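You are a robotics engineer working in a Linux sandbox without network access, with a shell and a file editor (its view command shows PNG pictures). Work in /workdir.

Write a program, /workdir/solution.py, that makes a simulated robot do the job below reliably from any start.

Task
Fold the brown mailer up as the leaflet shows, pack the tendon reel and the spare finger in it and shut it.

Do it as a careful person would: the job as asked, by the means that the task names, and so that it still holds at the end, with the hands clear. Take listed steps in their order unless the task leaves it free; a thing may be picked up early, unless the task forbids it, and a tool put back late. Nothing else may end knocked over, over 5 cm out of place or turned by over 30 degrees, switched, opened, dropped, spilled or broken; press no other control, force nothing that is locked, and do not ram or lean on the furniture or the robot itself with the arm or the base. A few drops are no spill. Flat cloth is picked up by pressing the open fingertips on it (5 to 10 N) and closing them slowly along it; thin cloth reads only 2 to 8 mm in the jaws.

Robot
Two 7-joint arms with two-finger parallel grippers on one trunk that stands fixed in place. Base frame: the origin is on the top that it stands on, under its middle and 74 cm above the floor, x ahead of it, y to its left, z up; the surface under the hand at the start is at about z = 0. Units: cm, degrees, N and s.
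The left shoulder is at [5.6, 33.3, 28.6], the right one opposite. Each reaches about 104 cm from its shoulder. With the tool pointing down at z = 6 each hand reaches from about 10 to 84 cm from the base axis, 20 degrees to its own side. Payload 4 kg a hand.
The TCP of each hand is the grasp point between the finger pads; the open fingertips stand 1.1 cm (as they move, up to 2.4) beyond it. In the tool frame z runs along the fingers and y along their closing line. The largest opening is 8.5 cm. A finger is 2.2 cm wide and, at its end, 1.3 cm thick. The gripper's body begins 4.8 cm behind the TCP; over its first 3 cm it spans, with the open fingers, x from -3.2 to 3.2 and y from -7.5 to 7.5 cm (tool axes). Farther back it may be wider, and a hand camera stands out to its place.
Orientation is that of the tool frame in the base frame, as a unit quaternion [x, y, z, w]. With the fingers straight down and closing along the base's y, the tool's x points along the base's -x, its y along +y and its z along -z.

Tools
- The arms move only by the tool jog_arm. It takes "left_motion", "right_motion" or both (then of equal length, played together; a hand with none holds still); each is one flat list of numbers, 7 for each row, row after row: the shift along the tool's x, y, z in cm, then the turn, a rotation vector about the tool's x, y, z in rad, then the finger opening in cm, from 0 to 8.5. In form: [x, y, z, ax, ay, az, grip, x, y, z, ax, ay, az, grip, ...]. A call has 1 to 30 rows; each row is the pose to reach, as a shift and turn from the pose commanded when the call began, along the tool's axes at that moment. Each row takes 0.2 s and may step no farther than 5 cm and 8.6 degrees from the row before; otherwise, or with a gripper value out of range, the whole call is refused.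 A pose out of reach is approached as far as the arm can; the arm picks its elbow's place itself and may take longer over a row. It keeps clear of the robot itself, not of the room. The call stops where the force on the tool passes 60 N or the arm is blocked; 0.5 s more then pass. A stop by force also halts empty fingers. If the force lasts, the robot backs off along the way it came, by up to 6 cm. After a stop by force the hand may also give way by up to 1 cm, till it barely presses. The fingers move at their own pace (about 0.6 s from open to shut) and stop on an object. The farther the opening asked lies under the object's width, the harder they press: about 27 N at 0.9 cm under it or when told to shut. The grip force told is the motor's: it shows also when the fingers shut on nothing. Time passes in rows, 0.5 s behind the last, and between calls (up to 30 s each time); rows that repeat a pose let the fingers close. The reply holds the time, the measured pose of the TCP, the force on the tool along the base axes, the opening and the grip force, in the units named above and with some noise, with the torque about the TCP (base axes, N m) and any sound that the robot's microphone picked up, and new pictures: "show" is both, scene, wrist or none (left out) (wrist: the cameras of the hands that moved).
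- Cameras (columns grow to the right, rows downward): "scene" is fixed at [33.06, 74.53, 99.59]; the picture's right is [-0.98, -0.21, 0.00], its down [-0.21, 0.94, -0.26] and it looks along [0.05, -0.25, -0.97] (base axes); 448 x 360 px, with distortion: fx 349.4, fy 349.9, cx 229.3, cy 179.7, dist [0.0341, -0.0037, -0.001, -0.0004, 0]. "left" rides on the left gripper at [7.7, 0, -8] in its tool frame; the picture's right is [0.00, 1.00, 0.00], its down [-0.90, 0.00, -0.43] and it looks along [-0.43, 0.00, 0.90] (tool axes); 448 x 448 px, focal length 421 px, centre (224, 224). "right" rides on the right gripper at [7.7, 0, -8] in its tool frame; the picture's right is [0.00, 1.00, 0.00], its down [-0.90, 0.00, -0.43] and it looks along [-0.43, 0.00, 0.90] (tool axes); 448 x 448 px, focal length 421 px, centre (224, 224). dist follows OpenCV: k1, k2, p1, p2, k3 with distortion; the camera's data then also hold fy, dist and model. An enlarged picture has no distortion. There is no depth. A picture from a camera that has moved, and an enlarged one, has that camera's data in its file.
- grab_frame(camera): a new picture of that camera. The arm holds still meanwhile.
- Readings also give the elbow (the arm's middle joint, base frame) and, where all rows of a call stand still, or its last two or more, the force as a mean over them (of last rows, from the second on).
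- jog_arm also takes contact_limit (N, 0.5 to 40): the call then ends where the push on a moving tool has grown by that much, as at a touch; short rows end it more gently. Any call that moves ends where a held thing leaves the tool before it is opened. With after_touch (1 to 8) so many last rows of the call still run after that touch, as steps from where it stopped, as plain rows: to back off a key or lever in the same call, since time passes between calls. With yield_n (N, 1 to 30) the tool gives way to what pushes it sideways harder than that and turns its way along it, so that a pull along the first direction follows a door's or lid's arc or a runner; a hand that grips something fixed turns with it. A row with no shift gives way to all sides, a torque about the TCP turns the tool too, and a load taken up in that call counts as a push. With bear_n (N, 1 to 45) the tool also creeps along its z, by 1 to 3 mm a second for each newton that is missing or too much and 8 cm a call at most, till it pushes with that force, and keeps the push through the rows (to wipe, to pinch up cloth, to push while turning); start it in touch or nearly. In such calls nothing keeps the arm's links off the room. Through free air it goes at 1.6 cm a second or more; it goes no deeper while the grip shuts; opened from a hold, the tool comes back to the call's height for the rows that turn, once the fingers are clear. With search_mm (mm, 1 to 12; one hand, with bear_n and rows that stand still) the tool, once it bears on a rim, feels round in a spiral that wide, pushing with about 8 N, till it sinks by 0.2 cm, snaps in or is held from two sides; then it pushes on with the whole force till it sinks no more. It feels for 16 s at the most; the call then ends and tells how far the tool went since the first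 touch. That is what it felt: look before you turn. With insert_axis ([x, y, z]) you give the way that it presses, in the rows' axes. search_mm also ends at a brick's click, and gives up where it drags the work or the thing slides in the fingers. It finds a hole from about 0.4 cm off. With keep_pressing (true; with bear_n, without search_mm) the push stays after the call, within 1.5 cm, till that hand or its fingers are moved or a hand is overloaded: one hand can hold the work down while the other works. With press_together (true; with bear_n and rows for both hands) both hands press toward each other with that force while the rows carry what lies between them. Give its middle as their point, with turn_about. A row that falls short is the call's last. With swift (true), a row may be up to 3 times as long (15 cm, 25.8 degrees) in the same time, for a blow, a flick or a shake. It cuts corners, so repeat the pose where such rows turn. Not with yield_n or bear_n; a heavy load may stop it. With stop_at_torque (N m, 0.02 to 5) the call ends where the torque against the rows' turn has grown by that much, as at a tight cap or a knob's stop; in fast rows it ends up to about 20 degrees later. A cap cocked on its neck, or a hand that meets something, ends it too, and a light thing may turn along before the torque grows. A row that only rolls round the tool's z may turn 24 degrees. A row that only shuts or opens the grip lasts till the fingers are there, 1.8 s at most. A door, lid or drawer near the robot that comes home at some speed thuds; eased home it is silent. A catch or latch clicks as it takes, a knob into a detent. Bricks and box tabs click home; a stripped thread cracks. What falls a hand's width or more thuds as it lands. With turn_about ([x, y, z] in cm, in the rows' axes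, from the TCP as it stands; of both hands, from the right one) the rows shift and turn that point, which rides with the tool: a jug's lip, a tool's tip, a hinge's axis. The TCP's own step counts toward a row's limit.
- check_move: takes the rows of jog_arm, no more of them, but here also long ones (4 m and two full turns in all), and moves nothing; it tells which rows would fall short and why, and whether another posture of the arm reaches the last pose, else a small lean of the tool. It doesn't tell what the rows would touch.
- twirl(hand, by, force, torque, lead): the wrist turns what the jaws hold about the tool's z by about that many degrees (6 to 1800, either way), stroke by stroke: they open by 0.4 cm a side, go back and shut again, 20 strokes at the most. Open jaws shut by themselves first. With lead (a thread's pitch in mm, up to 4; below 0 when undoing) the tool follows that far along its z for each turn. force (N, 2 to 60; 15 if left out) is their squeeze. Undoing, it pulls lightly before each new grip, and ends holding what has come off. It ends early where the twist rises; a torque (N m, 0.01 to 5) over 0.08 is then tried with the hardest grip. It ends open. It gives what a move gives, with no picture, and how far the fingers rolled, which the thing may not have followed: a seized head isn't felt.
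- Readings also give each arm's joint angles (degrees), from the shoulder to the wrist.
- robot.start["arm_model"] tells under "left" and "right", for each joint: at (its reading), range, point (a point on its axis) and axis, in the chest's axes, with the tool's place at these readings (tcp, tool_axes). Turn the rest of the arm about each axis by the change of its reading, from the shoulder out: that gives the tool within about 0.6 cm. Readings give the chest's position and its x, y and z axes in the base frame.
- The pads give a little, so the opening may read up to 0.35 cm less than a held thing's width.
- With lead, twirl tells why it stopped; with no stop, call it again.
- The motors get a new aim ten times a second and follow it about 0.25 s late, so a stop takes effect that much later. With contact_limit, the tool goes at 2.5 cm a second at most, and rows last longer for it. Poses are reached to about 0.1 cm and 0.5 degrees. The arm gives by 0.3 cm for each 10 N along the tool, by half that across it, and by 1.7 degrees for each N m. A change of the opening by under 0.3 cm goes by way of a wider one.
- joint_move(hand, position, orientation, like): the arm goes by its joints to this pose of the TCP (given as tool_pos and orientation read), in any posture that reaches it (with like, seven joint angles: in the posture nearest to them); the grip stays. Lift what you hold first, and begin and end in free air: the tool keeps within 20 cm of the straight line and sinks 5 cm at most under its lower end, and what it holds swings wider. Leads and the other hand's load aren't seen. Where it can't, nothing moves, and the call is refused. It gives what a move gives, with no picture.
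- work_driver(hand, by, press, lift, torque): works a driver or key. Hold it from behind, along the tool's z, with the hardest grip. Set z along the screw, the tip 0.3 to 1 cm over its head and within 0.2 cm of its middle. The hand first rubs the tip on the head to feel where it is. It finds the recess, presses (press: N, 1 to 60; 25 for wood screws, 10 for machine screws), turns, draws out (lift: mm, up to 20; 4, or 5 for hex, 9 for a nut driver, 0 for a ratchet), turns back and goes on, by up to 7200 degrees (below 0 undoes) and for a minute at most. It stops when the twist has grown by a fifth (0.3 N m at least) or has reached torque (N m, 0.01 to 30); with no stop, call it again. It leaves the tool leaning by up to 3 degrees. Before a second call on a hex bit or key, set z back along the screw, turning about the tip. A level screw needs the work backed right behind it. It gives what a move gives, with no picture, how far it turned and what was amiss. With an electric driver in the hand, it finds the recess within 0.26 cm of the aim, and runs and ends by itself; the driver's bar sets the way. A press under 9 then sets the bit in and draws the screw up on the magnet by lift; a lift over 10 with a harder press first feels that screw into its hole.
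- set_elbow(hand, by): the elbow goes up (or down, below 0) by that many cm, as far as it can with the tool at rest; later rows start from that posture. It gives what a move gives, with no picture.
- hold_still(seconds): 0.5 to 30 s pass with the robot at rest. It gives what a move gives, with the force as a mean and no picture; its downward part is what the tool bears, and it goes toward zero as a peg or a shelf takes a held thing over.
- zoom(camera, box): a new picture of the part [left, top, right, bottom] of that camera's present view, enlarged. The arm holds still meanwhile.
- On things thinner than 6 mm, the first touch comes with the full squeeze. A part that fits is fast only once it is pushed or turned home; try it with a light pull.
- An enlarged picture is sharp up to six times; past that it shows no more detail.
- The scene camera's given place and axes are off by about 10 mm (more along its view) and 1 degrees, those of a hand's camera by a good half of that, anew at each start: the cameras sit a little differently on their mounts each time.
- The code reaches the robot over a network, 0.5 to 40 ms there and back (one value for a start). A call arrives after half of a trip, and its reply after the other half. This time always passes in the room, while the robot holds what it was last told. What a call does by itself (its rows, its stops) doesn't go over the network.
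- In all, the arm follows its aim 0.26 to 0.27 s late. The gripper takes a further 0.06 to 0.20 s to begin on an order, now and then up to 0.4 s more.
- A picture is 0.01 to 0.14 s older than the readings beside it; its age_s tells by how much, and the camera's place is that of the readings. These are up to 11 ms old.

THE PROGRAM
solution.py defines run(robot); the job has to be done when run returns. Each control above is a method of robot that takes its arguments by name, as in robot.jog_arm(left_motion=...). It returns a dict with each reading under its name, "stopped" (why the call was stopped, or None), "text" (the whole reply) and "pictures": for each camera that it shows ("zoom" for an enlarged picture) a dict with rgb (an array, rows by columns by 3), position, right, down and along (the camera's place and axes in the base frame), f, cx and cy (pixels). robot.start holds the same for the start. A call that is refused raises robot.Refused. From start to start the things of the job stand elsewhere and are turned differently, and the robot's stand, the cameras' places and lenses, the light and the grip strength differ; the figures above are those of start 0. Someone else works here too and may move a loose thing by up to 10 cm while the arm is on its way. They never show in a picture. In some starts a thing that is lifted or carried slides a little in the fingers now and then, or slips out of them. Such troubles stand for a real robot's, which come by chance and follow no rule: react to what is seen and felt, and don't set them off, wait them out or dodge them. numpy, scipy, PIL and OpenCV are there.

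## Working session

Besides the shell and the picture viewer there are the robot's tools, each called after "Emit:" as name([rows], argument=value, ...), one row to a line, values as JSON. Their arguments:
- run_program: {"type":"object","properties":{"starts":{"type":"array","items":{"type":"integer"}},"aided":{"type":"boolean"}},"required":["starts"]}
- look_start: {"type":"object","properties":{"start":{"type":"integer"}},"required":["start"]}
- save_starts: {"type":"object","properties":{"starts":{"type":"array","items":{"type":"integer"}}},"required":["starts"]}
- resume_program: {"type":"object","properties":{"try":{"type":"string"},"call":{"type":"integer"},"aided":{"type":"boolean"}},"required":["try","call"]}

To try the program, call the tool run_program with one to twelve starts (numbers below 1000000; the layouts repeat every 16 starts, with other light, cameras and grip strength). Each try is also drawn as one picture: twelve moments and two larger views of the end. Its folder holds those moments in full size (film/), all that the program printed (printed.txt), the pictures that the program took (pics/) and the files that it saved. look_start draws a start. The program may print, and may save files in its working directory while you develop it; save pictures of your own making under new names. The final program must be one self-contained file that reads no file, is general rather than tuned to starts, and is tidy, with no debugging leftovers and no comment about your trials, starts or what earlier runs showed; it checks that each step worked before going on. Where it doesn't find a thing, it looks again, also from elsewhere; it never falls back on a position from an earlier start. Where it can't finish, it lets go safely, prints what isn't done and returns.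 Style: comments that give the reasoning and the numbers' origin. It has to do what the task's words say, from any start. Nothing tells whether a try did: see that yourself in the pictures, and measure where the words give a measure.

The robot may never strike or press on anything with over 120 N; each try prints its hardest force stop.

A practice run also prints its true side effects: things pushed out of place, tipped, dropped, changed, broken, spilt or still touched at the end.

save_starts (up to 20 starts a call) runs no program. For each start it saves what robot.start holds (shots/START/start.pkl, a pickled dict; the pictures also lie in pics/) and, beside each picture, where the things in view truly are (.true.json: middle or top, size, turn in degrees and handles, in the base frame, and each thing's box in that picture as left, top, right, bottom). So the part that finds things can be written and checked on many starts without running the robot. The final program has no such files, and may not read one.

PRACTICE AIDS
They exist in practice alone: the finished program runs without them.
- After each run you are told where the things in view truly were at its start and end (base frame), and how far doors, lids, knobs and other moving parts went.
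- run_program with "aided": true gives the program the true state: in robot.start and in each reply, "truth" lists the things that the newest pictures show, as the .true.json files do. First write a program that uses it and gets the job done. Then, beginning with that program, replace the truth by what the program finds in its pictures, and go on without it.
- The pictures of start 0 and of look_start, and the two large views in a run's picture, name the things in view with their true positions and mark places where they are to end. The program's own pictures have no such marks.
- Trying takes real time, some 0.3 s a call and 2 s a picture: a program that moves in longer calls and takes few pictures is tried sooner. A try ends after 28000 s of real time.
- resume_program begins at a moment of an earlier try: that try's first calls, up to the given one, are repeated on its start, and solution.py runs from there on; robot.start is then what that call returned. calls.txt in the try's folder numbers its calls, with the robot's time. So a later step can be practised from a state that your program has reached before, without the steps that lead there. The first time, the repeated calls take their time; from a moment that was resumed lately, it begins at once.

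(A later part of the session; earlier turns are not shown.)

```bash
cd /workdir && cat src/e_views.py
```

```text
# ---------------------------------------------------------------------------- pictures

CAMERA_AT = np.array([7.7, 0, -8])                               # a hand's camera, in the tool frame
CAMERA_AXES = np.array([[0, 1, 0], [-0.903, 0, -0.43], [-0.43, 0, 0.903]]).T
COLUMNS = np.array([(*shoulder[:2], z, 5.0) for shoulder in SHOULDER.values() for z in range(2, 33, 5)]
                   + [(-1.5, 0, 3, 5.5), (-7, 0, 10.5, 4.5), (-1, 0, 10.5, 4.5), (5, 0, 10.5, 4.5)]
                   + [(-1 - 21 * share, 0, 10 + 65 * share, 3.8) for share in np.linspace(0, 1, 15)])


def robot_balls(*arms):
    return np.concatenate([COLUMNS] + [np.column_stack([balls, ARM_RADII]) for balls in arms])


class Lens:
    """What has been learnt about one hand's camera."""

    def __init__(self):
        self.error = np.zeros(6)          # of its mount: shift in cm and turn in degrees, along its own axes
        self.wood = None                  # redness and yellowness of the table, under this camera's colour cast


class Camera:
    """A pinhole camera among balls (x, y, z, radius) that hide things from it."""

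    def __init__(self, p, R, balls, lens, f=421., centre=(224, 224), size=(448, 448)):
        self.p, self.R, self.lens = np.array(p, float), np.array(R, float), lens
        self.f, self.centre, self.size = f, np.array(centre) - 0.5, np.array(size)
        self.balls = balls[norm(balls[:, :3] - self.p) > balls[:, 3] + 1.5]

    def placed(self):
        error = self.lens.error
        return self.p + self.R @ error[:3], self.R @ Rotation.from_rotvec(np.radians(error[3:])).as_matrix()

    def pixels(self, points):
        p, R = self.placed()
        q = (points - p) @ R
        return q[..., :2] / np.maximum(q[..., 2:], 0.01) * self.f + self.centre

    def sees(self, points, border=6):
        """Which points are in the picture and not behind the robot."""
        pixels = self.pixels(points)
        seen = ((pixels >= border) & (pixels <= self.size - 1 - border)).all(-1)
        rays, centres = points[seen] - self.p, self.balls[:, :3] - self.p
        ahead = unit(rays) @ centres.T
        along = np.clip(ahead, 0, norm(rays)[:, None])
        seen[seen] = ((centres ** 2).sum(-1) - 2 * along * ahead + along ** 2 > (self.balls[:, 3] + 0.5) ** 2).all(-1)
        return seen


class View(Camera):
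    """A picture from a hand's camera."""

    def __init__(self, picture, balls, lens):
        super().__init__(picture['position'], np.transpose([picture[axis] for axis in ('right', 'down', 'along')]), balls, lens,
                         picture['f'], (picture['cx'], picture['cy']), picture['rgb'].shape[1::-1])
        self.rgb = picture['rgb']
        # In log ratios a colour cast is a mere offset.  Grain and gloss move the wood's colour along
        # the line R/G = 0.45 G/B, so redness is counted from that line: card 0.05, dark red floor 0.3.
        red, green, blue = cv2.split(np.log(cv2.GaussianBlur(self.rgb.astype('f4'), (0, 0), 1.2) + 4))
        self.yellow = green - blue
        self.red = red - green - 0.45 * self.yellow
        self.light = green

    def hidden(self):
        """NaN where the robot stands before the table, else 0."""
        pixels = np.moveaxis(np.mgrid[2:self.size[1]:4, 2:self.size[0]:4][::-1], 0, -1)
        p, R = self.placed()
        rays = np.insert((pixels - self.centre) / self.f, 2, 1, -1) @ R.T
        seen = self.sees(p - rays * p[2] / np.minimum(rays[..., 2:], -0.01), 0)
        return cv2.resize(np.where(seen, 0, np.nan).astype('f4'), tuple(self.size), interpolation=cv2.INTER_NEAREST)

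    @functools.lru_cache(maxsize=64)
    def looks_like(self, kind):
        """1 for the pixels of that kind of surface, 0 for the others."""
        red, yellow = self.red - self.lens.wood[0], self.yellow - self.lens.wood[1]
        wood, grey = (abs(yellow) < 0.18) & (abs(red) < 0.13), (yellow < -0.2) & (abs(red) < 0.11)
        dim = self.light < (np.median(self.light[wood]) if wood.any() else 0) - 0.35
        return self.hidden + {
            'wood': wood, 'table': wood & (abs(red + 0.015) < 0.05), 'card': wood * np.clip((red - 0.01) / 0.035, 0, 1),
            'white': grey & ~dim, 'dark': grey & dim, 'floor': (red > 0.15) & (yellow < -0.15),
            'red': red > 0.45, 'blue': yellow < -0.62}[kind]


def table_colour(views):
    """The table is the least red of the wooden things in the room, and fills most of the pictures."""
    red, yellow = (np.concatenate([getattr(view, name)[::4, ::4].ravel() for view in views]) for name in ('red', 'yellow'))
    red, yellow = (values[abs(yellow - 0.4) < 0.17] for values in (red, yellow))
    mode = np.percentile(red, 20)
    for _ in range(6):
        near = abs(red - mode) < 0.015
        mode = red[near].mean()
    return mode, np.median(yellow[near])


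def hand_camera(pose, balls):
    return Camera(pose.p + pose.R @ CAMERA_AT, pose.R @ CAMERA_AXES, balls, Lens())


def looking_poses(target, distance):
    """Open hands all round whose camera has the target a little above the middle of its picture."""
    ray = unit(CAMERA_AXES @ (0, -0.08, 1))
    leans = [(0, 0)] + list(itertools.product(range(0, 360, 45), (20, 38)))
    R = np.array([leaned(upright(yaw), rot(Z, towards) @ X, lean) for yaw in range(0, 360, 30) for towards, lean in leans])
    R = R[(R @ ray)[:, 2] < -0.7]                                 # no flatter than 45 degrees
    return Pose(target - R @ (CAMERA_AT + ray * distance), R, np.full(len(R), OPEN))


# ---------------------------------------------------------------------------- finding things by their colours

def level_grid(centre, reach, cell):
    steps = np.arange(-round(reach / cell), round(reach / cell) + 1) * cell
    return np.stack(np.meshgrid(centre[0] + steps, centre[1] + steps, [0], indexing='ij'), -1)[:, :, 0]


def mosaic(views, kind, points):
    """For a grid of points: the share of the pictures that show this kind of surface there, or NaN."""
    layers = np.array([cv2.remap(view.looks_like(kind).astype('f4'), view.pixels(points).astype('f4'), None,
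                                 cv2.INTER_LINEAR, borderValue=np.nan) for view in views])
    count = np.isfinite(layers).sum(0)
    return np.nansum(layers, 0) / np.where(count, count, np.nan)


def best_stretch(values):
    """Start and end of the run of values with the greatest sum."""
    sums = np.r_[0, np.cumsum(values)]
    end = np.argmax(sums - np.minimum.accumulate(sums))
    return np.argmin(sums[:end + 1]), end


def find_table(views, blank):
    """The rectangle with the most table and the least else; its front is the side with the most floor beyond."""
    reach, cell = 110, 0.5
    grid = level_grid((0, 0), reach, cell)
    top, white, floor = (mosaic(views, kind, grid) for kind in ('table', 'white', 'floor'))
    worth = np.nan_to_num(1.5 * top + 0.4 * white - floor - 0.5, nan=-0.02).astype('f4')     # the leaflet stands on it
    worth[(norm(grid - to_world(blank, 5 * Y)) < 24) & ~(floor > 0.1)] = 0.3

    def rectangle(yaw):
        cells = ((grid @ rot(Z, yaw).T + reach) / cell).astype('f4')
        turned = cv2.remap(worth, cells[..., 1], cells[..., 0], cv2.INTER_LINEAR)
        x0, x1 = best_stretch(np.maximum(turned, 0).sum(1) - 1)
        for _ in range(2):
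            y0, y1 = best_stretch(turned[x0:x1].sum(0))
            x0, x1 = best_stretch(turned[:, y0:y1].sum(1))
        return turned[x0:x1, y0:y1].sum(), Table(yaw, np.array([x0, y0]) * cell - reach, np.array([x1 - 1, y1 - 1]) * cell - reach)

    def floor_in_front(table):
        q = to_local((0, 0, table.yaw), grid[floor > 0.5])
        return ((q[:, 0] > table.low[0]) & (q[:, 0] < table.high[0]) & (abs(q[:, 1] - table.low[1] + 12) < 12)).sum()

    yaw = max(range(0, 90, 3), key=lambda yaw: rectangle(yaw)[0])
    yaw = max(yaw + np.arange(-2, 2, 0.25), key=lambda yaw: rectangle(yaw)[0])
    tables = [rectangle(float(wrap(yaw + turn)))[1] for turn in (0, 90, 180, 270)]
    return max(sorted(tables, key=lambda table: table.high[1] - table.low[1])[:2], key=floor_in_front)


def match(views, pattern, grid, yaws, allowed=True):
    """The site on a grid that a pattern fits best, and the fit: 1 at best, 0 for nothing.

    A pattern lists (kind of surface, points in the thing's frame, weight); a negative weight
    tells where that surface is not to be seen.
    """
    cell, size = grid[1, 0, 0] - grid[0, 0, 0], len(grid)
    border = int(max(norm(points[:, :2]).max() for _, points, _ in pattern) / cell) + 2
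    wide = level_grid(grid[size // 2, size // 2], (size // 2 + border) * cell, cell)

    @functools.cache
    def layer(kind, z):
        return np.nan_to_num(mosaic(views, kind, wide + Z * z)).astype('f4')

    fits = np.zeros((len(yaws), size, size), 'f4')
    for fit, yaw in zip(fits, yaws):
        for kind, points, weight in pattern:
            corners = (points @ rot(Z, yaw).T / cell + border).round().astype(int)
            for (i, j, _), z in zip(corners, points[:, 2]):
                fit += weight / len(points) * layer(kind, z)[i:i + size, j:j + size]
    fits = np.where(allowed, fits, -9)
    best, cells = np.unravel_index(fits.argmax(), fits.shape), np.argwhere(fits >= fits.max() - 0.01)
    k, i, j = cells[(abs(cells - best) <= 8).all(1)].T            # the middle of a flat top
    return np.array([*grid[i, j, :2].mean(0), wrap(yaws[k].mean())]), float(fits[best])


def find(views, pattern, table=None, near=None, turns=(0, 180)):
    """Search the whole table, or near a site, with yaws of turns[0] +- turns[1]; then sharpen the best match."""
    radius = max(norm(points[:, :2]).max() for _, points, _ in pattern)
    cell = 1. if radius > 10 else 0.5
    grid = level_grid((15, 0), 85, cell) if near is None else level_grid(near, 14, cell)
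    step = np.degrees(1.5 * cell / radius)
    yaws = turns[0] + np.linspace(-turns[1], turns[1], int(2 * turns[1] / step) + 1)
    site, _ = match(views, pattern, grid, yaws, table is None or table.depth(grid) > 1)
    return match(views, pattern, level_grid(site, 2 * cell, cell / 5), site[2] + np.linspace(-step, step, 9) * (turns[1] > 0))


def patch(xs, ys, zs):
    return np.array(list(itertools.product(xs, ys, zs)), float)


def ring(radius, z, count=20):
    return rot(Z, np.arange(count) * 360 / count) @ X * radius + Z * z


def easel_face(xs, zs):
    points = patch(xs, [-9.65], zs)
    return points + Y * points[:, 2:] * 0.563


# Sizes and colours are from rectified close-ups.  The leaflet leans back on an easel; its margin is white.
LEAFLET = [('white', easel_face(np.linspace(-20.3, 20.3, 15), [0.6]), 0.5),
           ('white', easel_face(np.linspace(-20, 20, 13), (3, 7, 11, 15)), 0.5),
           ('table', easel_face((-20, -17, -10, 0, 10, 17, 20), (0.6, 3, 7, 11)), -0.7),
           ('white', patch(np.linspace(-20, 20, 15), (-10.6, -12.5), [0]), -0.7),
           ('white', easel_face((-26, -23.5, -22, 22, 23.5, 26), (0.6, 3)), -0.7)]
LOOKS = {
    FINGER: [('red', patch((-5.3, -4.5, 3.95, 5.3), (-0.3, 0.3), [1.5]), 0.35), ('red', patch((-6.3, -3.6, 3.1, 6.3), (-0.3, 0.3), [1.5]), -0.2),
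             ('blue', patch((-2.3, -1.5, -0.65), (-0.55, 0.55), [1.5]), 0.35),
             ('wood', patch(np.linspace(-4.5, 4, 9), (-1.4, 1.4), [1.5]), 0.3), ('wood', patch(np.linspace(-4.5, 4, 9), (-0.6, 0.6), [1.5]), -0.3)],
    REEL: [('dark', ring(2.15, 1.7), 0.6), ('dark', ring(0.8, 1.7, 6), 0.4), ('dark', ring(2.9, 1.7), -0.6), ('dark', ring(3.8, 1.7), -0.4)]}


def find_item(views, item, table, near=None):
    return find(views, LOOKS[item], table, near, (0, 180 * (item is FINGER)))


def card_pattern(folds):
    """Card all along the inside of the mailer's outline, as seen from above, and none just outside it."""
    dots = np.concatenate([on_panel(name, DOTS[name], folds) for name in PANELS])
    grid = level_grid((0, 5), 27, 1.5).reshape(-1, 3)
    gaps = norm(grid[:, None, :2] - dots[:, :2])
    grid[:, 2] = (np.where(gaps < gaps.min(1, keepdims=True) + 0.7, dots[:, 2], 0).max(1) / 3).round() * 3
    outside = gaps.min(1) > 0.9
    inward = norm(grid[:, None, :2] - grid[outside, :2]).min(1)
    return [('card', grid[~outside & (inward > 1.6) & (inward < 4)], 1), ('card', grid[outside & (gaps.min(1) < 2.6)], -1)]


# ---------------------------------------------------------------------------- fitting the card's edges

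def _edges(name):
    """Points along a panel's outline and the way it runs there, without the creases of its flaps."""
    outline = PANELS[name].outline
    points, ways = [], []
    for a, b in zip(outline, np.roll(outline, -1, 0)):
        count = round(norm(b - a) / 0.7)
        points += [a + (b - a) * (k + 0.5) / count for k in range(count)]
        ways += [unit(b - a)] * count
    points, free = np.array(points), np.ones(len(points), bool)
    for flap in PANELS.values():
        if flap.parent == name:
            free &= ~within(flap.outline, points + 0.2 * flap.out[:2])
    return points[free], np.array(ways)[free]


EDGES = {name: _edges(name) for name in PANELS}


def card_edges(folds, names=PANELS):
    """Points on the card's edges, a second set a little further along them, and which of them can show.

    A crease shows as an edge only once it is bent.
    """
    parts = []
    for name in names:
        panel, (points, ways) = PANELS[name], EDGES[name]
        shows = (abs(points @ panel.out[:2] - panel.crease) > 0.01) | (abs(folds.get(name, 0)) > 35)
        parts.append((on_panel(name, points, folds), on_panel(name, points + 0.1 * ways, folds), shows))
    return map(np.concatenate, zip(*parts))


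def in_sight(camera, site, folds, points):
    """Which points (mailer frame) the camera sees, past the robot and the card itself."""
    eye, seen = to_local(site, camera.p), camera.sees(to_world(site, points))
    for name, panel in PANELS.items():
        R, t = placement(name, folds)
        origin, rays = (eye - t) @ R - Z * CARD / 2, (points - eye) @ R
        share = -origin[2] / np.where(abs(rays[:, 2]) > 1e-9, rays[:, 2], 1e-9)
        hits = origin[:2] + rays[:, :2] * share[:, None]
        sides = unit(np.roll(panel.outline, -1, 0) - panel.outline) @ [[0, 1], [-1, 0]]
        beyond = hits @ sides.T - (panel.outline * sides).sum(1)              # every panel is convex
        inside = (beyond > -0.2).all(1) | (beyond < 0.2).all(1)
        seen &= ~(inside & (share > 0) & ((1 - share) * norm(rays) > 0.5))
    return seen


def edge_profiles(view, points, further, reach):
    """How much of an edge (0 to 1) there is at each pixel across these edges, and the way across."""
    pixels = view.pixels(points)
    along = unit(view.pixels(further) - pixels)
    across = along @ [[0, 1], [-1, 0]]
    spots = (pixels[:, None, None] + across[:, None, None] * np.arange(-reach - 1, reach + 2)[:, None, None]
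             + along[:, None, None] * np.array([-3, 0, 3])[:, None]).astype('f4').reshape(len(points), -1, 2)
    squared = 0
    for image, typical in ((view.light, 0.045), (view.red, 0.016)):           # of a plain edge, over two pixels
        values = cv2.remap(image, spots, None, cv2.INTER_LINEAR, borderMode=cv2.BORDER_REPLICATE).reshape(len(points), -1, 3).mean(2)
        squared += ((values[:, 2:] - values[:, :-2]) / typical) ** 2
    ridge = squared / ndimage.maximum_filter1d(squared + 1e-9, 7, axis=1)     # keeps a strong edge as narrow as a weak one
    return squared / (1 + squared) * ridge ** 2, across


Fit = namedtuple('Fit', 'site folds share doubt')
MOUNT_DOUBT = np.array([0.4, 0.4, 0.6, 0.6, 0.6, 0.6])            # of a Lens.error, as the robot's data give it


def fit_card(views, site, folds, reach=1.5, calibrate=False, panels=PANELS):
    """Move the model so that its edges lie on those in the pictures.

    The unknowns are the site, the bent creases' angles and, to calibrate, the cameras' mounts.
    The site is first searched on a grid within `reach`; then all are drawn to the nearest edges,
    with a pull that narrows from round to round.  `share` is that of the model's edges that
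    were found, and `doubt` how unsure the site's x and y remain.
    """
    folds = {**folds, **locked(folds)}
    bent = [name for name in panels if folds.get(name) and name not in locked(folds)]
    lenses = list(dict.fromkeys(view.lens for view in views)) if calibrate else []
    doubts = np.concatenate([[3, 3, 6], [5.] * len(bent), *[MOUNT_DOUBT] * len(lenses)])
    first = np.concatenate([site, [folds[name] for name in bent], *[np.zeros(6)] * len(lenses)])
    values, offsets = first.copy(), np.arange(-45, 46)

    def state(values):
        for lens, error in zip(lenses, values[3 + len(bent):].reshape(-1, 6)):
            lens.error = error
        return values[:3], {**folds, **dict(zip(bent, values[3:]))}

    def measure():
        """Edge profiles, and by how many pixels each unknown moves each edge across itself."""
        moved = []
        for step in np.eye(len(values)) * 0.05:
            site, now = state(values + step)
            points = to_world(site, next(card_edges(now, panels)))
            moved.append([view.pixels(points) for view in views])
        site, now = state(values)
        points, further, shows = card_edges(now, panels)
        profiles, slopes = [np.zeros((0, len(offsets)))], [np.zeros((0, len(values)))]
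        for view, there in zip(views, np.swapaxes(moved, 0, 1)):
            seen = shows & in_sight(view, site, now, points)
            if seen.any():
                here, ahead = to_world(site, points[seen]), to_world(site, further[seen])
                profile, across = edge_profiles(view, here, ahead, offsets[-1])
                profiles.append(profile)
                slopes.append(((there[:, seen] - view.pixels(here)) * across).sum(-1).T / 0.05)
        return np.concatenate(profiles), np.concatenate(slopes)

    profiles, slopes = measure()
    if len(profiles) < 20:
        return Fit(site, folds, 0., 9.)
    # Edges that hang on unsure angles count for little in the search: their profiles are smeared.
    smear = np.hypot(norm(slopes[:, 3:] * doubts[3:]), 2)
    blurred = np.array([ndimage.gaussian_filter1d(row - row.mean(), width, mode='constant') for row, width in zip(profiles, smear)])
    steps = np.arange(-reach, reach + 0.1, 0.25)
    grid = np.array(list(itertools.product(steps, steps, steps[::2] * 3)))
    index = np.clip((grid @ slopes[:, :3].T).round().astype(int) - offsets[0], 0, len(offsets) - 1)
    values[:3] += grid[blurred[np.arange(len(blurred)), index].sum(1).argmax()]

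    for widths in ((1, 0.8, 0.6), (0.45, 0.3, 0.2), (0.1, 0.05, 0, 0)):
        (profiles, slopes), change = measure(), np.zeros(len(values))
        for width in np.repeat(widths, 3):
            spread = np.hypot(width * norm(slopes[:, 3:] * doubts[3:]), 1.5 + 2 * width)
            pull = profiles ** 2 * np.exp(-0.5 * ((offsets - (slopes @ change)[:, None]) / spread[:, None]) ** 2)
            found = pull.sum(1) / (pull.sum(1) + 0.15)
            # Neighbouring points err alike, so that each is worth a tenth of a measurement.
            weighted = slopes.T * found / spread ** 2 * 0.1
            covariance = np.linalg.inv(weighted @ slopes + np.diag(doubts ** -2.))
            change = covariance @ (weighted @ (pull @ offsets / (pull.sum(1) + 1e-9)) + (first - values) / doubts ** 2)
        values += change
    return Fit(*state(values), float((found > 0.5).mean()), float(np.sqrt(np.linalg.eigvalsh(covariance[:2, :2]).max())))


def family(names):
    """These panels and all that hang on them."""
    found = []
    for name, panel in PANELS.items():
        if name in names or panel.parent in found:
            found.append(name)
    return found


def edge_score(views, site, folds, panels):
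    """By how many the points of these panels' edges that are found outnumber those that are missed."""
    (points, further, shows), score = card_edges(folds, panels), 0
    for view in views:
        seen = shows & in_sight(view, site, folds, points)
        if seen.any():
            profile = edge_profiles(view, to_world(site, points[seen]), to_world(site, further[seen]), 3)[0]
            score += (2 * profile.max(1) - 1).sum()
    return score


SURE = 0.8                                # of the edges have to be found for a fit to count


def read_card(views, site, folds, step=None):
    """After a try at a step: place the card by the panels that it left alone, then try all shapes of the others."""
    if step is None:
        return fit_card(views, site, folds)
    moved = family(step.goal)
    fit = fit_card(views, site, folds, panels=[name for name in PANELS if name not in moved])

    def score(shape):
        return edge_score(views, fit.site, shape, moved) - sum(abs(shape[name] - folds.get(name, 0)) for name in step.goal) / 50

    return fit_card(views, fit.site, max(step.outcomes(fit.folds), key=score), 0.5)
```

```bash
cd /workdir && sed -n 1,260p src/g_job.py
```

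```text
# ---------------------------------------------------------------------------- holding and sliding the card

class Holding(Looking):
    def __init__(self, robot):
        super().__init__(robot)
        self.folds = {}                   # the angles that the steps so far were meant to leave
        self.anchor = None                # the holder's pose and the site when it first touched
        self.false_alarms = 0

    def moved_meanwhile(self, hands=HANDS):
        """Whether a glance before touching the card called for a proper look, which is then done."""
        if self.false_alarms or not self.card_has_moved(hands):
            self.false_alarms = 0
            return False
        before = self.site
        self.find_card()
        self.false_alarms = norm((self.site - before) * [1, 1, 0.2]) < 1.5
        return True

    def take_hold(self, hand, hold, force):
        arms = self.arms
        pose = placed(self.site, hold.pose)
        if hold.kind in ('pinch', 'lid'):
            astride = backed_off(placed(self.site, hold.hover), -7)
            if arms.move(hand, [astride], contact_limit=5):
                raise Trouble('a finger met the edge that it was to pass')
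            arms.move(hand, [pose._replace(grip=3.5)] + [pose] * 5)
            self.anchor, self.held = (pose, self.site), (hand, hold)
            if not 0.08 < arms.pose(hand).grip < 0.7:
                raise Trouble('the jaws did not shut on the card')
            if hold.kind == 'pinch':
                self.seen = {**self.seen, 'front wall': 90}
        else:
            arms.move(hand, [pose._replace(p=pose.p + Z * 0.7)], stride=1.5)
            if not arms.touch(hand, -1.3 * Z, 2.5):
                raise Trouble('nothing to hold down where the card should be')
            self.anchor, self.held = (arms.pose(hand), self.site), (hand, hold)
            arms.keep_pressing(hand, force)
            self.even_out(hand, force)
        self.follow_holder()

    def even_out(self, hand, force):
        """The arm twists under load: share the push between both tips and take out any drag."""
        arms = self.arms
        for _ in range(3):
            pose, push, aim = arms.pose(hand), arms.force(hand), arms.aim[hand]
            tip = pose.p + pose.R[:, 2] * tip_z(pose.grip)
            axis = unit(np.cross(pose.R[:, 1], Z))
            torque = (arms.torque(hand) - np.cross(tip - pose.p, push)) @ axis
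            if abs(torque) < 0.8 * force and norm(push[:2]) < 0.15 * force:
                break
            turn = rot(axis, torque * 0.02)                       # the wrist gives 0.017 degrees per N cm
            evened = Pose(tip + turn @ (aim.p - tip) + push * [1, 1, 0] / 35, turn @ aim.R, aim.grip)
            arms.keep_pressing(hand, force, evened)

    def follow_holder(self):
        """The card goes with the fingers that hold it, which give a little under load."""
        (then, site), now = self.anchor, self.arms.pose(self.held[0])
        turn = wrap(heading(now.R @ then.R.T @ X))
        tips = [pose.p + pose.R[:, 2] * tip_z(now.grip) for pose in (then, now)]
        centre = tips[1] + rot(Z, turn) @ (site * [1, 1, 0] - tips[0])
        self.site = np.array([*centre[:2], site[2] + turn])

    def let_go(self):
        if not self.held:
            return
        arms, (hand, hold) = self.arms, self.held
        arms.settle(hand)
        if hold.kind in ('pinch', 'lid'):
            arms.move(hand, [arms.aim[hand]._replace(grip=3.5)] * 3 + [backed_off(placed(self.site, hold.hover), -7)] * 2)
            if hold.kind == 'pinch' and not locked(self.seen):
                self.seen = {**self.seen, 'front wall': 73}       # it springs back until a side holds it
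        else:
            arms.bear(hand, [arms.aim[hand]] * 6, 2.5)            # ease off first, or the card is flicked along
            self.follow_holder()
            arms.shift(hand, Z * 1.5, stride=0.5)
        self.held = None
        arms.move(hand, [placed(self.site, hold.hover)], stride=2)

    def slide(self, slides, goal):
        """Draw the card to another site, taking a new hold wherever the last one runs out."""
        arms, route, holds, k = self.arms, slides.route(goal), slides.holds, 0
        poses = placed(route[:, None], stacked([hold.pose for hold in holds]))
        margin = {hand: np.transpose([slides.hold_margin(hand, hold, route) for hold in holds]) for hand in HANDS}
        while k < len(route) - 1:
            options = []
            for hand in HANDS:
                least = np.minimum.accumulate(margin[hand][k:])
                options += [(run - 1, min(least[run - 1, j], 3) - holds[j].pose.R[2, 2] * 4, hand, j)
                            for j, run in enumerate((least > 0.1).sum(0)) if run > 1]
            if not options:
                raise Trouble('no hand can slide the card any further')
            run, _, hand, j = max(options)
            self.let_go()
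            way = Pose(poses.p[k:k + run + 1, j], poses.R[k:k + run + 1, j], OPEN)
            if not self.travel(hand, placed(self.site, holds[j].hover), then=way):
                raise Trouble('no free way to the card')
            if k == 0 and self.moved_meanwhile([hand]):
                raise Trouble('the card has been moved')
            self.take_hold(hand, holds[j], 8)
            # Aim at the planned sites, whatever the hold has done to the card.
            aim = arms.aim[hand]
            grasp = Pose(to_local(self.site, aim.p), rot(Z, -self.site[2]) @ aim.R, aim.grip)
            rows = [placed(site, grasp) for site in route[k + run:k:-3][::-1]]
            if slides.pinched:
                arms.move(hand, [row._replace(p=row.p + Z * 0.1) for row in rows] + rows[-1:])
            else:
                arms.bear(hand, [aim._replace(p=row.p) for row in rows], 8, stride=0.5)
            self.follow_holder()
            self.let_go()
            k += run


# ---------------------------------------------------------------------------- bending

class Bending(Holding):
    def press_edge(self, hand, beside, out, push):
        """Slide a fingertip along the table until it presses on the card's edge.

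        The card is 2.4 mm thick and the arm finds its aim to 1 mm, so the tip's height is set by
        force: it bears lightly on the table, where the arm gives 1 cm for 33 N.
        """
        arms = self.arms
        arms.move(hand, [beside._replace(p=beside.p + Z * 0.6)], stride=1.5)
        if not arms.touch(hand, -1.0 * Z, 2.5):                   # beyond the table's edge: go by the known height
            overhangs = self.room.table.depth(beside.p + beside.R[:, 2] * 2.4) < -3
            arms.move(hand, shifted([beside], Z * (-0.3 if overhangs else 0.03)))
            arms.bear(hand, [arms.aim[hand]] * 14, push, -out)
            return True
        table = arms.pose(hand).p[2]
        lightly = min(0.5 * push, 4)
        arms.shift(hand, Z * (arms.force(hand)[2] - lightly) / 33)
        arms.shift(hand, -out * 0.8, stride=0.4)
        for attempt in range(6):
            force, above = arms.force(hand), arms.pose(hand).p[2] - table
            if above > CARD / 2:
                return False
            # More than this, and the push might all be the table's friction.
            if attempt and 0.8 < force[2] < push and force @ out > max(0.6 * force[2] + 0.3 * push, 0.7 * push):
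                return True
            rise = (force[2] - lightly) / 33 - max(above, 0) * (force[2] < 0.8)
            arms.bear(hand, [arms.aim[hand]._replace(p=arms.aim[hand].p + Z * rise)] * 10, push, -out)
        return True

    def start_flap(self, hand, lift, beside):
        """Lift a flat flap by its edge until it stays a little above the table.

        Returns where the tool met the edge, or None if the edge slipped off.
        """
        arms, turn = self.arms, rot(Z, self.site[2])
        out = turn @ lift.out
        pressing = self.press_edge(hand, beside, out, lift.push)
        felt, edge, carried = arms.pose(hand), arms.aim[hand], False
        if pressing:
            give = lift.push / 22                                 # arm and card give 1 cm for 22 N
            arc = [edge._replace(p=edge.p + out * give + turn @ swung(
                       lift, {name: share * angle for name, angle in lift.top.items()}, give))
                   for share in np.r_[np.arange(0.04, 0.6, 0.05), 0.7, 0.85, 1, 1, 1]]
            if lift.panel != 'tuck flap':
                arms.bear(hand, arc, lift.push, -out)
            else:                                                 # a constant push would buckle the lid
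                arms.move(hand, arc)
            carried = norm(arms.force(hand)) > 2
            arms.move(hand, [*arc[-4:-8:-1], arc[-7]._replace(p=arc[-7].p + out * (give + 2.2))])
        arms.move(hand, [beside._replace(p=felt.p + out * 1.8 + Z * 0.7)])
        arms.settle(hand)
        return felt.p if carried else None

    def wall_path(self, step, hand, path):
        """Start a wall that lies flat, and return the rest of its stroke from where the edge is felt."""
        arms, lift = self.arms, LIFTS[step.subject]
        if sum(self.seen.get(name, 0) for name in step.touched) > 25:
            return path[4:]
        for _ in range(4):
            felt = self.start_flap(hand, lift, path[1])
            if felt is not None:
                break
        else:
            raise Trouble('the edge kept slipping off the finger')
        # Take the edge anew, now well up on the finger.
        out, offset = rot(Z, self.site[2]) @ lift.out, felt - path[2].p
        path[7] = path[7]._replace(p=path[7].p + out * 0.3)
        arms.move(hand, shifted(path[4:8], offset), stride=2.5)
        arms.bear(hand, [arms.aim[hand]] * 9, 0.7 * lift.push, -out)
        return shifted(path[8:], offset + out * ((arms.aim[hand].p - path[7].p - offset) @ out + 0.3))

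    def raise_side(self, step, hand, path):
        """The holder tilts the card about the far side's crease meanwhile."""
        arms, holder = self.arms, OTHER[hand]
        out, level = rot(Z, self.site[2]) @ X * SIGN[step.subject], arms.aim[holder]
        tilt = self.site * [1, 1, 0] - out * HALF_X, rot(np.cross(out, Z), SIDE_TILT)
        path, offset = [swivelled(pose, *tilt) for pose in path], 0
        arms.move(holder, [swivelled(level, *tilt)] * 2, swing=1)
        arms.move(hand, [path[1]], stride=1.5)
        if side_point(step.subject, self.seen)[1] < 1.2:          # still flat: feel for its edge
            arms.bear(hand, [arms.aim[hand]] * 12, 3.5, -out)
            offset = out * np.clip((arms.aim[hand].p - path[2].p) @ out + 0.2, -1, 1)
        stopped = arms.move(hand, shifted(path[3:], offset))
        arms.move(holder, [level] * 2, swing=1)
        return stopped

    def bend(self, step, plan):
        arms, hand = self.arms, plan.worker
        path = [placed(self.site, pose) for pose in plan.stroke]
        if step.kind == 'side':
            stopped = self.raise_side(step, hand, path)
        elif step.kind == 'wall':
            stopped = arms.move(hand, self.wall_path(step, hand, path))
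        elif arms.move(hand, [path[1]], contact_limit=5):
            raise Trouble('a finger met the card too early')
        elif step.kind == 'seat':
            arms.touch(hand, -1.2 * Z, 3)
            arms.bear(hand, [arms.aim[hand]] * 14, min(15 + 8 * len(step.tried), 45))
            stopped = arms.move(hand, path[3:], stride=0.5)
        elif step.kind == 'upright':
            # Near 150 degrees the ears come up against the sides; from there on it takes force and time.
            lowest = np.argmin([pose.p[2] for pose in path])
            arms.move(hand, path[2:lowest])
            arms.bear(hand, [arms.aim[hand]] * 60, 35)
            stopped = arms.move(hand, path[lowest:])
        else:
            stopped = arms.move(hand, path[2:])
        self.seen = {**self.seen, **{name: angle for name, angle in step.bent.items() if angle != step.before.get(name)}}
        if self.held:
            self.follow_holder()
        if stopped:
            raise Trouble(stopped)


# ---------------------------------------------------------------------------- packing

class Packing(Bending):
    def __init__(self, robot):
        super().__init__(robot)
        self.carried = None               # (item, hand, the pose that it was picked up in)
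        self.left_at = None               # where an item last left the jaws
        self.packed = []

    def picks(self, item, hand, stroke):
        """(margin, pose, its turn from the stroke's) of the best way to pick an item up for a stroke."""
        site, pose = self.lying[item], stroke[-1]
        sites = site + np.outer(item.yaws, Z)
        poses = placed(sites, Pose(pose.p - (*item.place, OVER_FLOOR), pose.R, np.full(len(sites), min(pose.grip + 3.2, OPEN))))
        self.note(item, None)
        margin = np.minimum(comfort(self.room, hand, poses), comfort(self.room, hand, poses._replace(p=poses.p + Z * 9))) + 0.7
        self.note(item, site)
        goal = polar(hand, placed(self.site, pose))[5]
        best = np.argmax([min(least, 2.5) - abs(polar(hand, picked(poses, k))[5] - goal) / 200 for k, least in enumerate(margin)])
        return margin[best], picked(poses, best)

    def is_holding(self, item, hand):
        return abs(self.arms.pose(hand).grip - item.size[1]) < 0.65

    def pick(self, item, hand, stroke):
        """Look once more from just above, since the item may have been moved; then take it and lift it."""
        arms = self.arms
        for _ in range(5):
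            before, (margin, pose) = self.lying[item], self.picks(item, hand, stroke)
```

```bash
cd /workdir && sed -n 260,482p src/g_job.py; cat dev/log.py
```

```text
            before, (margin, pose) = self.lying[item], self.picks(item, hand, stroke)
            if margin < 0 or not self.travel(hand, pose._replace(p=pose.p + Z * 9), then=stacked([pose])):
                raise Trouble(f'the {hand} hand cannot get at the {item.name}')
            site, match = find_item([self.view(hand)], item, self.room.table, before)
            self.note(item, site) if match > 0.7 else self.locate(item)
            pose = self.picks(item, hand, stroke)[1]
            if norm(pose.p + Z * 9 - arms.pose(hand).p) < 2 and norm(rotvec(pose.R.T @ arms.pose(hand).R)) < 0.2:
                break
        else:
            raise Trouble(f'the {item.name} keeps being moved')
        arms.move(hand, shifted([pose], Z * 9) + shifted([pose], Z * 3))
        if arms.move(hand, [pose], contact_limit=4):
            raise Trouble(f'a finger came down on the {item.name}')
        arms.grip(hand, item.size[1] - SQUEEZE)
        if not self.is_holding(item, hand):
            raise Trouble(f'the jaws missed the {item.name}')
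        half = np.array(item.size) / 2
        balls = to_world(self.lying[item], np.linspace(half[1] - half[0], half[0] - half[1], 5)[:, None] * X + half[2] * Z)
        arms.loads[hand] = np.column_stack([(balls - pose.p) @ pose.R, np.full(5, half[1] + 0.4)])
        self.carried = item, hand, arms.aim[hand]
        self.note(item, None)
        if arms.shift(hand, Z * 4, stride=1) or not self.is_holding(item, hand):
            raise Trouble(f'the {item.name} slipped out')

    def set_down(self, pose):
        """Lower what is carried to a pose, then on until it or the hand touches, and let go."""
        arms, (item, hand, _) = self.arms, self.carried
        if arms.move(hand, [pose._replace(grip=item.size[1] - SQUEEZE)], contact_limit=4) and arms.pose(hand).p[2] > pose.p[2] + 1.2:
            arms.shift(hand, Z * 3)
            raise Trouble(f'the {item.name} met something on its way down')
        if not self.is_holding(item, hand):
            raise Trouble(f'the {item.name} slipped out')
        arms.touch(hand, Z * (pose.p[2] - OVER_FLOOR - 0.2 - arms.pose(hand).p[2]), 1.5)
        arms.loads, self.carried, self.left_at = {}, None, arms.pose(hand).p
        arms.shift(hand, Z * 0.1)
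        arms.grip(hand, item.size[1] + 0.8)
        arms.shift(hand, Z * 10, stride=2)

    def set_aside(self, item, swept):
        """Take an item to a free spot of the table, well away from these points."""
        strokes = pack_step(item, {}).prepare().strokes
        hand, stroke = max(itertools.product(HANDS, strokes),
                           key=lambda way: min(self.picks(item, *way)[0], 2.5) - lean_of(way[1][0].R) / 50)
        self.pick(item, hand, stroke)
        spots = level_grid((15, 0), 75, 4).reshape(-1, 3)
        spots = spots[(self.room.table.depth(spots) > 10) & (self.room.gap(spots + Z) > 10)]
        sites = np.concatenate([spots + Z * yaw for yaw in range(0, 360, 45)])
        poses = placed(sites, Pose(stroke[-1].p - (*item.place, 0), stroke[-1].R, np.full(len(sites), item.size[1] - SQUEEZE)))
        merit = np.minimum(spatial.KDTree(swept[:, :2]).query(sites[:, :2])[0], 22) - 0.15 * norm(poses.p - self.arms.pose(hand).p)
        merit += 15 * np.minimum(comfort(self.room, hand, poses), 2) - np.maximum(-poses.p[:, 0], -15)   # not behind the trunk
        for k in np.argsort(-merit)[:40:8]:
            pose = picked(poses, k)
            if self.travel(hand, pose._replace(p=pose.p + Z * 7), then=stacked([pose])):
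                self.set_down(pose)
                return self.locate(item, self.left_at)
        raise Trouble(f'no free way to set the {item.name} aside')

    def pack(self, step, plan):
        item, hand = step.subject, plan.worker
        self.pick(item, hand, plan.stroke)
        for _ in range(3):
            path = [placed(self.site, pose._replace(grip=item.size[1] - SQUEEZE)) for pose in plan.stroke]
            if not self.travel(hand, path[0], then=stacked(path)):
                raise Trouble('no free way to the box')
            if not self.moved_meanwhile([hand]):
                break
        self.set_down(path[-1])

    def is_packed(self, item):
        """Look into the box.  If the item is not there, it is looked for on the table."""
        views = []
        for _ in range(2):
            spot = to_world(self.site, (*item.place, 1.7))
            views += self.look_at(spot, 30, unlike=views, worth=lambda camera: 300 * in_sight(
                camera, self.site, self.seen, ring(2.5, 1.7) + (*item.place, 0)).mean())
            site, match = find_item(views[-1:], item, None, spot) if views else (spot, 0)
            if match > 0.55 and (abs(to_local(self.site, site * [1, 1, 0]))[:2] < (HALF_X - 2, HALF_Y - 0.5)).all():
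                return True
        return False


# ---------------------------------------------------------------------------- the job

class Job(Packing):
    def clear_the_way(self, steps):
        """Set aside the items that keep the card from a site for the first of these steps."""
        self.room.set_things([])
        slides = Slides(self.room, self.site, self.folds, tight=True)
        cell = better_site(self.room, slides, steps, 0.9)
        self.note(None, None)
        if cell is not None:
            swept = to_world(slides.route(cell)[:, None], slides.rim).reshape(-1, 3)
            for item, site in self.lying.items():
                if norm((swept - site)[:, :2]).min() < 13:
                    self.set_aside(item, swept)

    def reposition(self, steps, wanted=0.9, tight=False):
        """Slide the card to a site that suits these steps, if there is one."""
        slides = Slides(self.room, self.site, self.folds, tight)
        cell = better_site(self.room, slides, steps, wanted)
        if cell is not None and slides.cost[cell] > 0:
            self.slide(slides, cell)
            self.find_card()
        return cell is not None

    def choose(self, steps):
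        """The ways to do the first of these steps, after sliding the card if it has none where it lies."""
        step = steps[0]
        if step.kind != 'pack':                                   # until then the items are in the way of some sites
            steps = list(itertools.takewhile(lambda later: later.kind != 'pack', steps))
        for later in steps:
            if later.kind == 'pack':
                later.limit = {hand: np.array([min(self.picks(later.subject, hand, stroke)[0] * 3, 3) for stroke in later.prepare().strokes])
                               for hand in HANDS}
        plan = next(plans(self.room, step, self.site, self.held), None)
        if plan is None or plan.margin < (0.8 if self.folds else 0.2):
            self.let_go()
            if not (self.reposition(steps) or plan or self.reposition(steps, tight=True)):
                self.clear_the_way(steps)
                if not self.reposition(steps, tight=True):
                    self.reposition(steps[:1], 0.25, True)
        return list(itertools.islice(plans(self.room, step, self.site, self.held), 0, 24, 6))

    def get_ready(self, plan):
        """Bring both hands to the start of a plan, if there is a way, without a new hold being taken yet."""
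        holder, start = OTHER[plan.worker], placed(self.site, plan.stroke[0])
        if self.held and self.held[0] == holder and self.held[1] is plan.hold and self.try_flights([(plan.worker, start)]):
            return True
        self.let_go()
        if plan.hold is None:
            return self.travel(plan.worker, start, then=placed(self.site, stacked(some(plan.stroke, 9))))
        return self.meet({plan.worker: start, holder: placed(self.site, plan.hold.hover)})

    def attempt(self, steps):
        """One try at the first of these steps.  Returns whether the hands got as far as doing it."""
        for item in LOOKS:
            if item not in self.lying and item not in self.packed:
                self.locate(item, self.left_at)
        step, options = steps[0], self.choose(steps)
        if not options:
            raise Trouble('no place where the hands can do it')
        if step.kind == 'pack':
            self.let_go()
            self.pack(step, options[0])
            return True
        plan = next(filter(self.get_ready, options), None)
        if plan is None:
            raise Trouble('no free way to the card')
        if not self.held and self.moved_meanwhile(HANDS if plan.hold else [plan.worker]):
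            return False
        step.tried.append((plan.worker, plan.number))
        if plan.hold and not self.held:
            self.take_hold(OTHER[plan.worker], plan.hold, 25 if plan.hold.kind == 'rim' else 36)
        self.bend(step, plan)
        return True

    def worked(self, step, clicked):
        """Look at what a try has done."""
        if step.kind == 'pack':
            if step.subject not in self.lying and self.is_packed(step.subject):
                self.packed.append(step.subject)
                return True
            self.find_card()
            self.locate(step.subject, self.lying.get(step.subject, self.left_at))
            return False
        if self.held and self.held[1].kind != 'pinch':            # that one serves for many steps, and hides little
            self.let_go()
        self.find_card(step)
        unheard = step.kind in ('roll', 'seat') and not clicked and len(step.tried) < 4
        return all(self.seen.get(name, 0) >= least for name, least in step.goal.items()) and not unheard

    def back_off(self):
        """After a mishap: put down what is carried and take both hands off the card."""
        arms = self.arms
        for hand in HANDS:
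            arms.settle(hand, True)
        if self.carried:
            item, hand, taken = self.carried
            self.left_at = arms.pose(hand).p
            if self.is_holding(item, hand) and self.travel(hand, taken._replace(p=taken.p + Z * 6)):
                self.set_down(taken._replace(p=taken.p + Z * OVER_FLOOR))
                self.note(item, self.left_at * [1, 1, 0])
            arms.loads, self.carried = {}, None
        for hand in HANDS:
            if arms.pose(hand).p[2] < 24 and not (self.held and self.held[0] == hand):
                arms.grip(hand, min(arms.pose(hand).grip + 2, OPEN))
                arms.move(hand, [backed_off(arms.aim[hand], 7)], stride=1.5)
        self.let_go()

    def do(self, steps):
        """Try the first of these steps until it is seen to have worked."""
        step, clicks = steps[0], self.arms.clicks
        for _ in range(8):
            try:
                if not self.attempt([step, *steps[1:]]):
                    continue
                why = 'it did not stay'
            except Trouble as trouble:
                why = str(trouble)
                self.back_off()
            if self.worked(step, self.arms.clicks > clicks):
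                self.folds = step.after
                return
            print(f'Trying again to {step.title}: {why}.')
            if step.kind in ('upright', 'ear', 'roll', 'seat', 'shut'):
                step = step.again(self.seen)
        raise Trouble('it failed time and again')


def run(robot):
    job, steps = Job(robot), leaflet_steps()
    try:
        job.survey()
        while steps:
            job.do(steps)
            steps.pop(0)
        job.rise()
        print('The mailer is folded, packed and shut.')
    except Trouble as trouble:
        print(f'Giving up: {trouble}. Not done:', '; '.join(step.title for step in steps) or 'taking the hands away')
        with contextlib.suppress(Trouble):
            job.back_off()
            job.rise()

# ======================= development logging (works aided and unaided) =======================
import pickle,os,time,sys,traceback,base64
np.set_printoptions(precision=2,suppress=True,linewidth=200)
TRUTH={}; NCALL=[-1]; REC=[]; T0=time.time(); JOB=[None]; TAG=['survey']; LOGF=open('log.txt','w')
CHEAT=globals().get('CHEAT',False); STATE=globals().get('STATE'); SAVE=globals().get('SAVE',True)
def log(*a): print(f'{JOB[0].arms.reading["t"]:4.0f}s c{NCALL[0]}',*a,file=LOGF,flush=True)
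def note_truth(r):
    for t in r.get('truth') or []:
        if t['name']!='lid': TRUTH[t['name'].replace('brown mailer ','')]=t
def wrapm(cls,name):
    def deco(f):
        old=getattr(cls,name); setattr(cls,name,lambda self,*a,**k:f(old,self,*a,**k))
    return deco
@wrapm(Arms,'call')
def _(old,self,control,**k):
    NCALL[0]+=1; b4=self.reading; r=old(self,control,**k); note_truth(r)
    if 'left_tool_pos' in r:
        K=[f'{h}_{w}' for h in HANDS for w in('tool_pos','orientation','joint angles','elbow')]
        if 'left_joint angles' in r: pickle.dump((NCALL[0],control,k,{h:tuple(p) for h,p in self.aim.items()},{q:b4[q] for q in K},{q:r[q] for q in K},r['stopped']),open('moves.pkl','ab'))
        for h in HANDS:
            g=JOB[0].room.gap(np.array(r[f'{h}_elbow'],float)[None],JOB[0].room.furniture)[0]
            if g<8 and f'{h}_motion' in k: log(f'   elbow {h} {g:.1f} from furniture, {norm(posture(h,*self.pose(h)[:2])[0]-r[f"{h}_elbow"]):.1f} off')
    if len(r['text'])>9 and ('click' in r['text'] or 'thud' in r['text']): log('   heard',[l[:60] for l in r['text'].split('\n') if 'click' in l or 'thud' in l])
    if r.get('stopped') and 'as much as was asked' not in r['stopped']: log('   stop:',r['stopped'][:110])
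    for ln in r['text'].split('\n'):
        if control=='jog_arm' and ('out of reach' in ln or 'sound' in ln.lower()): log('   ~',ln[:130])
    return r
SHORT=lambda n:''.join(w[0] for w in n.split()) if n not in('lid','left lid wing','right lid wing') else {'lid':'lid','left lid wing':'lwing','right lid wing':'rwing'}[n]
def tfolds(): return {k:t['now'] for k,t in TRUTH.items() if k in PANELS and 'now' in t}
def tsite(n): t=TRUTH[n]; return np.array([*t['centre'][:2],t['yaw']],float)
def serr(site,n='brown mailer'):
    if n not in TRUTH: return np.zeros(3)
    t=tsite(n); return np.r_[to_local(t,site*[1,1,0])[:2],wrap(site[2]-t[2])].round(1)+0.
@wrapm(Looking,'view')
def _(old,self,hand):
    v=old(self,hand)
    if SAVE and TAG[0]!='survey':
        REC.append(dict(tag=TAG[0],call=NCALL[0],hand=hand,p=v.p,R=v.R,f=v.f,centre=v.centre,balls=v.balls,png=cv2.imencode('.png',v.rgb)[1],
                    error=v.lens.error.copy(),wood=v.lens.wood,site=self.site.copy(),seen=dict(self.seen),truth={k:(t.get('now'),t.get('centre'),t.get('yaw')) for k,t in TRUTH.items()}))
        pickle.dump(REC[-1],open('rec.pkl','ab')); REC.clear()
    return v
@wrapm(Looking,'survey')
def _(old,self):
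    JOB[0]=self; note_truth(self.arms.robot.start); old(self)
    log('survey',self.site,serr(self.site),self.room.table,self.room.leaflet,[(s,serr(s,i.name)) for i,s in self.lying.items()],[l.error for l in self.lenses.values()]); TAG[0]='x'
FITS=[]
_rc=read_card
def read_card(*a): FITS.append(_rc(*a)); return FITS[-1]
NF=[0]
@wrapm(Looking,'find_card')
def _(old,self,step=None):
    names=family(step.goal) if step else ()
    NF[0]+=1; was,TAG[0]=TAG[0],('find',NF[0],step and step.title); FITS.clear(); before=self.site; fail=None
    try: old(self,step)
    except Trouble as t: fail=t
    TAG[0]=was; T=tfolds(); e=serr(self.site)
    log(f'  find{NF[0]}','prior',serr(before),'err',e,' '.join(f'{f.share:.2f}/{f.doubt:.2f}' for f in FITS),' '.join(f'{SHORT(k)}={v:.0f}'+(f'({T[k]:.0f})' if k in T else '') for k,v in self.seen.items() if k in names or abs(v-T.get(k,v))>6 or (not T and names)),fail or '')
    if CHEAT:
        if fail or norm(e*[1,1,.2])>.45: log('  CHEAT site'); self.site=tsite('brown mailer')
        self.seen={k:T.get(k,v) or .1 for k,v in self.seen.items()}
    elif fail: raise fail
_fc=fit_card
def fit_card(*a,**k): LASTFIT[:]=LASTFIT[-1:]+[_fc(*a,**k)]; return LASTFIT[-1]
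LASTFIT=[]
@wrapm(Looking,'card_has_moved')
def _(old,self,*a):
    NF[0]+=1; was,TAG[0]=TAG[0],('glance',NF[0],()); r=old(self,*a); TAG[0]=was; f,g=LASTFIT[-2:]
    log(f'  glance{NF[0]}','prior',serr(self.site),'fit',serr(f.site),f'{f.share:.2f}/{f.doubt:.2f} free {g.share:.2f}','ALARM' if r else '')
    return norm(serr(self.site)*[1,1,.2])>.6 if CHEAT else r
_fi=find_item
def find_item(views,item,*a):
    r=_fi(views,item,*a)
    if TAG[0]!='survey': log('  item',item.name,r[0],f'{r[1]:.2f}',serr(r[0],item.name))
    return r
@wrapm(Holding,'slide')
def _(old,self,sl,c): log('  slide',sl.cost[c].round(),sl.start,sl.sites[c]); old(self,sl,c)
@wrapm(Holding,'take_hold')
def _(old,self,hand,hold,force):
    old(self,hand,hold,force); H=hold.pose; log('  hold',hand,hold.kind,(H.p+H.R[:,2]*2).round(1),f'lean {lean_of(H.R):.0f} g {self.arms.pose(hand).grip:.2f}')
@wrapm(Bending,'start_flap')
def _(old,self,*a):
    r=old(self,*a)
    if r is None: log('  flap slipped')
    return r
@wrapm(Bending,'bend')
def _(old,self,step,plan):
    R=plan.stroke[2].R; log('  bend',plan.worker,f'm {plan.margin:.1f}','axis',-R[:,2].round(1),'cam',R[:,0].round(1),'tip',(plan.stroke[2].p+R[:,2]*2.4).round(1)); old(self,step,plan)
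@wrapm(Packing,'set_down')
def _(old,self,pose):
    h=self.carried[1]; t=self.arms.touch
    def tt(*a,**k):
        b=self.arms.force(h); r=t(*a,**k); log('  touch',r,'z',self.arms.pose(h).p[2].round(2),'of',(pose.p[2]-OVER_FLOOR).round(2),b,self.arms.force(h)); return r
    self.arms.touch=tt
    try: old(self,pose)
    finally: del self.arms.touch
@wrapm(Packing,'set_aside')
def _(old,self,item,swept): log('  set aside',item.name); old(self,item,swept); log('  now at',self.lying[item])
@wrapm(Job,'attempt')
def _(old,self,steps):
    try: return old(self,steps)
    except Trouble as t: log('  TROUBLE',t); raise
@wrapm(Job,'worked')
def _(old,self,step,clicked):
    r=old(self,step,clicked)
    if step.kind=='pack' and step.subject.name in TRUTH: t=TRUTH[step.subject.name]; log('  in box',to_local(tsite('brown mailer'),t['centre']),wrap(t['yaw']-tsite('brown mailer')[2]))
    if not r: log('  NOT DONE')
    return r
@wrapm(Job,'do')
def _(old,self,steps):
    k=17-len(steps); h=self.held and (self.held[0],[i for i,x in enumerate(HOLDS) if x is self.held[1]][0])
    pickle.dump(dict(k=k,call=NCALL[0],site=self.site,folds=self.folds,seen=self.seen,held=h,anchor=self.anchor and (tuple(self.anchor[0]),self.anchor[1]),aim={h:tuple(p) for h,p in self.arms.aim.items()},
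        table=tuple(self.room.table),leaflet=self.room.leaflet,lying={i.name:s for i,s in self.lying.items()},lens={h:(l.error,l.wood) for h,l in self.lenses.items()},pressing=self.arms.pressing,truth=TRUTH,
        reading={k:v for k,v in self.arms.reading.items() if k not in('pictures','truth','text','arm_model')}),open(f'state{k}.pkl','wb'))
    log(f'== {k} {steps[0].title} [{time.time()-T0:.0f}s]',self.site.round(1))
    if k>=globals().get('LAST',99): raise Trouble('dev stop')
    old(self,steps)
ARM_MODEL={'left': {'at': [-21.21, 26.53, 20.82, 86.28, -9.77, 68.96, -136.46], 'range': [[-175.0, 175.0], [-126.0, 126.0], [-175.0, 175.0], [2.0, 145.0], [-175.0, 175.0], [-117.0, 117.0], [-175.0, 175.0]], 'point': [[6.0, 33.0, -12.83], [5.81, 33.5, 0.0], [14.34, 37.49, 18.83], [23.5, 40.41, 37.55], [38.01, 53.33, 29.97], [45.19, 60.13, 26.17], [45.2, 60.13, 9.43]], 'axis': [[0.0, 0.0, -1.0], [-0.3618, 0.9323, 0.0], [0.4164, 0.1616, 0.8947], [-0.6346, 0.7563, 0.1588], [0.6767, 0.6431, -0.3586], [-0.6888, 0.725, 0.0004], [0.0001, 0.0006, -1.0]], 'slides': [False, False, False, False, False, False, False], 'tcp': [45.21, 60.14, -4.78], 'tool_axes': [[-1.0, 0.0002, -0.0001], [0.0002, 1.0, 0.0006], [0.0001, 0.0006, -1.0]]}, 'right': {'at': [49.74, 24.94, -0.73, 71.02, 0.36, 84.02, 129.58], 'range': [[-175.0, 175.0], [-126.0, 126.0], [-175.0, 175.0], [2.0, 145.0], [-175.0, 175.0], [-117.0, 117.0], [-175.0, 175.0]], 'point': [[6.0, -33.0, -12.83], [6.41, -33.35, 0.0], [12.63, -26.99, 19.08], [17.87, -19.82, 38.16], [30.58, -3.43, 36.0], [37.28, 4.71, 34.9], [37.28, 4.71, 18.16]], 'axis': [[0.0, 0.0, 1.0], [-0.7632, 0.6462, 0.0], [-0.2724, -0.3217, -0.9068], [-0.7705, 0.6374, 0.0054], [-0.6335, -0.7668, 0.1037], [-0.771, 0.6369, -0.001], [-0.0011, 0.0002, 1.0]], 'slides': [False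, False, False, False, False, False, False], 'tcp': [37.3, 4.71, 3.95], 'tool_axes': [[-1.0, -0.0004, -0.0011], [-0.0004, 1.0, -0.0002], [0.0011, -0.0002, -1.0]]}}
if STATE:
    D=pickle.loads(base64.b64decode(STATE)); _ls=leaflet_steps
    def leaflet_steps(): return _ls()[D['k']:]
    @wrapm(Arms,'__init__')
    def _(old,self,robot,room):
        if 'left_tool_pos' not in robot.start: robot.start.update(D['reading'])
        robot.start.setdefault('arm_model',ARM_MODEL); old(self,robot,room)
    def _resume(j):
        JOB[0]=j; TAG[0]='x'; TRUTH.update(D['truth']); NCALL[0]=D['call']; j.room=j.arms.room=Room(Table(*D['table']),D['leaflet']); j.site,j.folds,j.seen=D['site'],D['folds'],D['seen']
        for i in LOOKS: j.note(i,D['lying'].get(i.name))
        j.packed=[i for i in LOOKS if i not in j.lying]
        j.held=D['held'] and (D['held'][0],HOLDS[D['held'][1]]); j.anchor=D['anchor'] and (Pose(*D['anchor'][0]),D['anchor'][1]); j.arms.pressing=D['pressing']
        j.arms.aim={h:Pose(*p) for h,p in D['aim'].items()}
        for h,l in j.lenses.items(): l.error,l.wood=D['lens'][h]
    Looking.survey=_resume
_run=run
_print=print
def print(*a,**k):
    if 'file' in k: return _print(*a,**k)
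    log('PRINT',*a); t=' '.join(map(str,a))
    if not t.startswith('Trying'): _print(t[:110])
def run(robot):
    try: _run(robot)
    except Exception: traceback.print_exc(file=LOGF); LOGF.flush(); print('CRASH',traceback.format_exc()[-300:])
    log('end',f'[{time.time()-T0:.0f}s]',' '.join(f'{SHORT(k)}={v:.0f}' for k,v in tfolds().items()))
```

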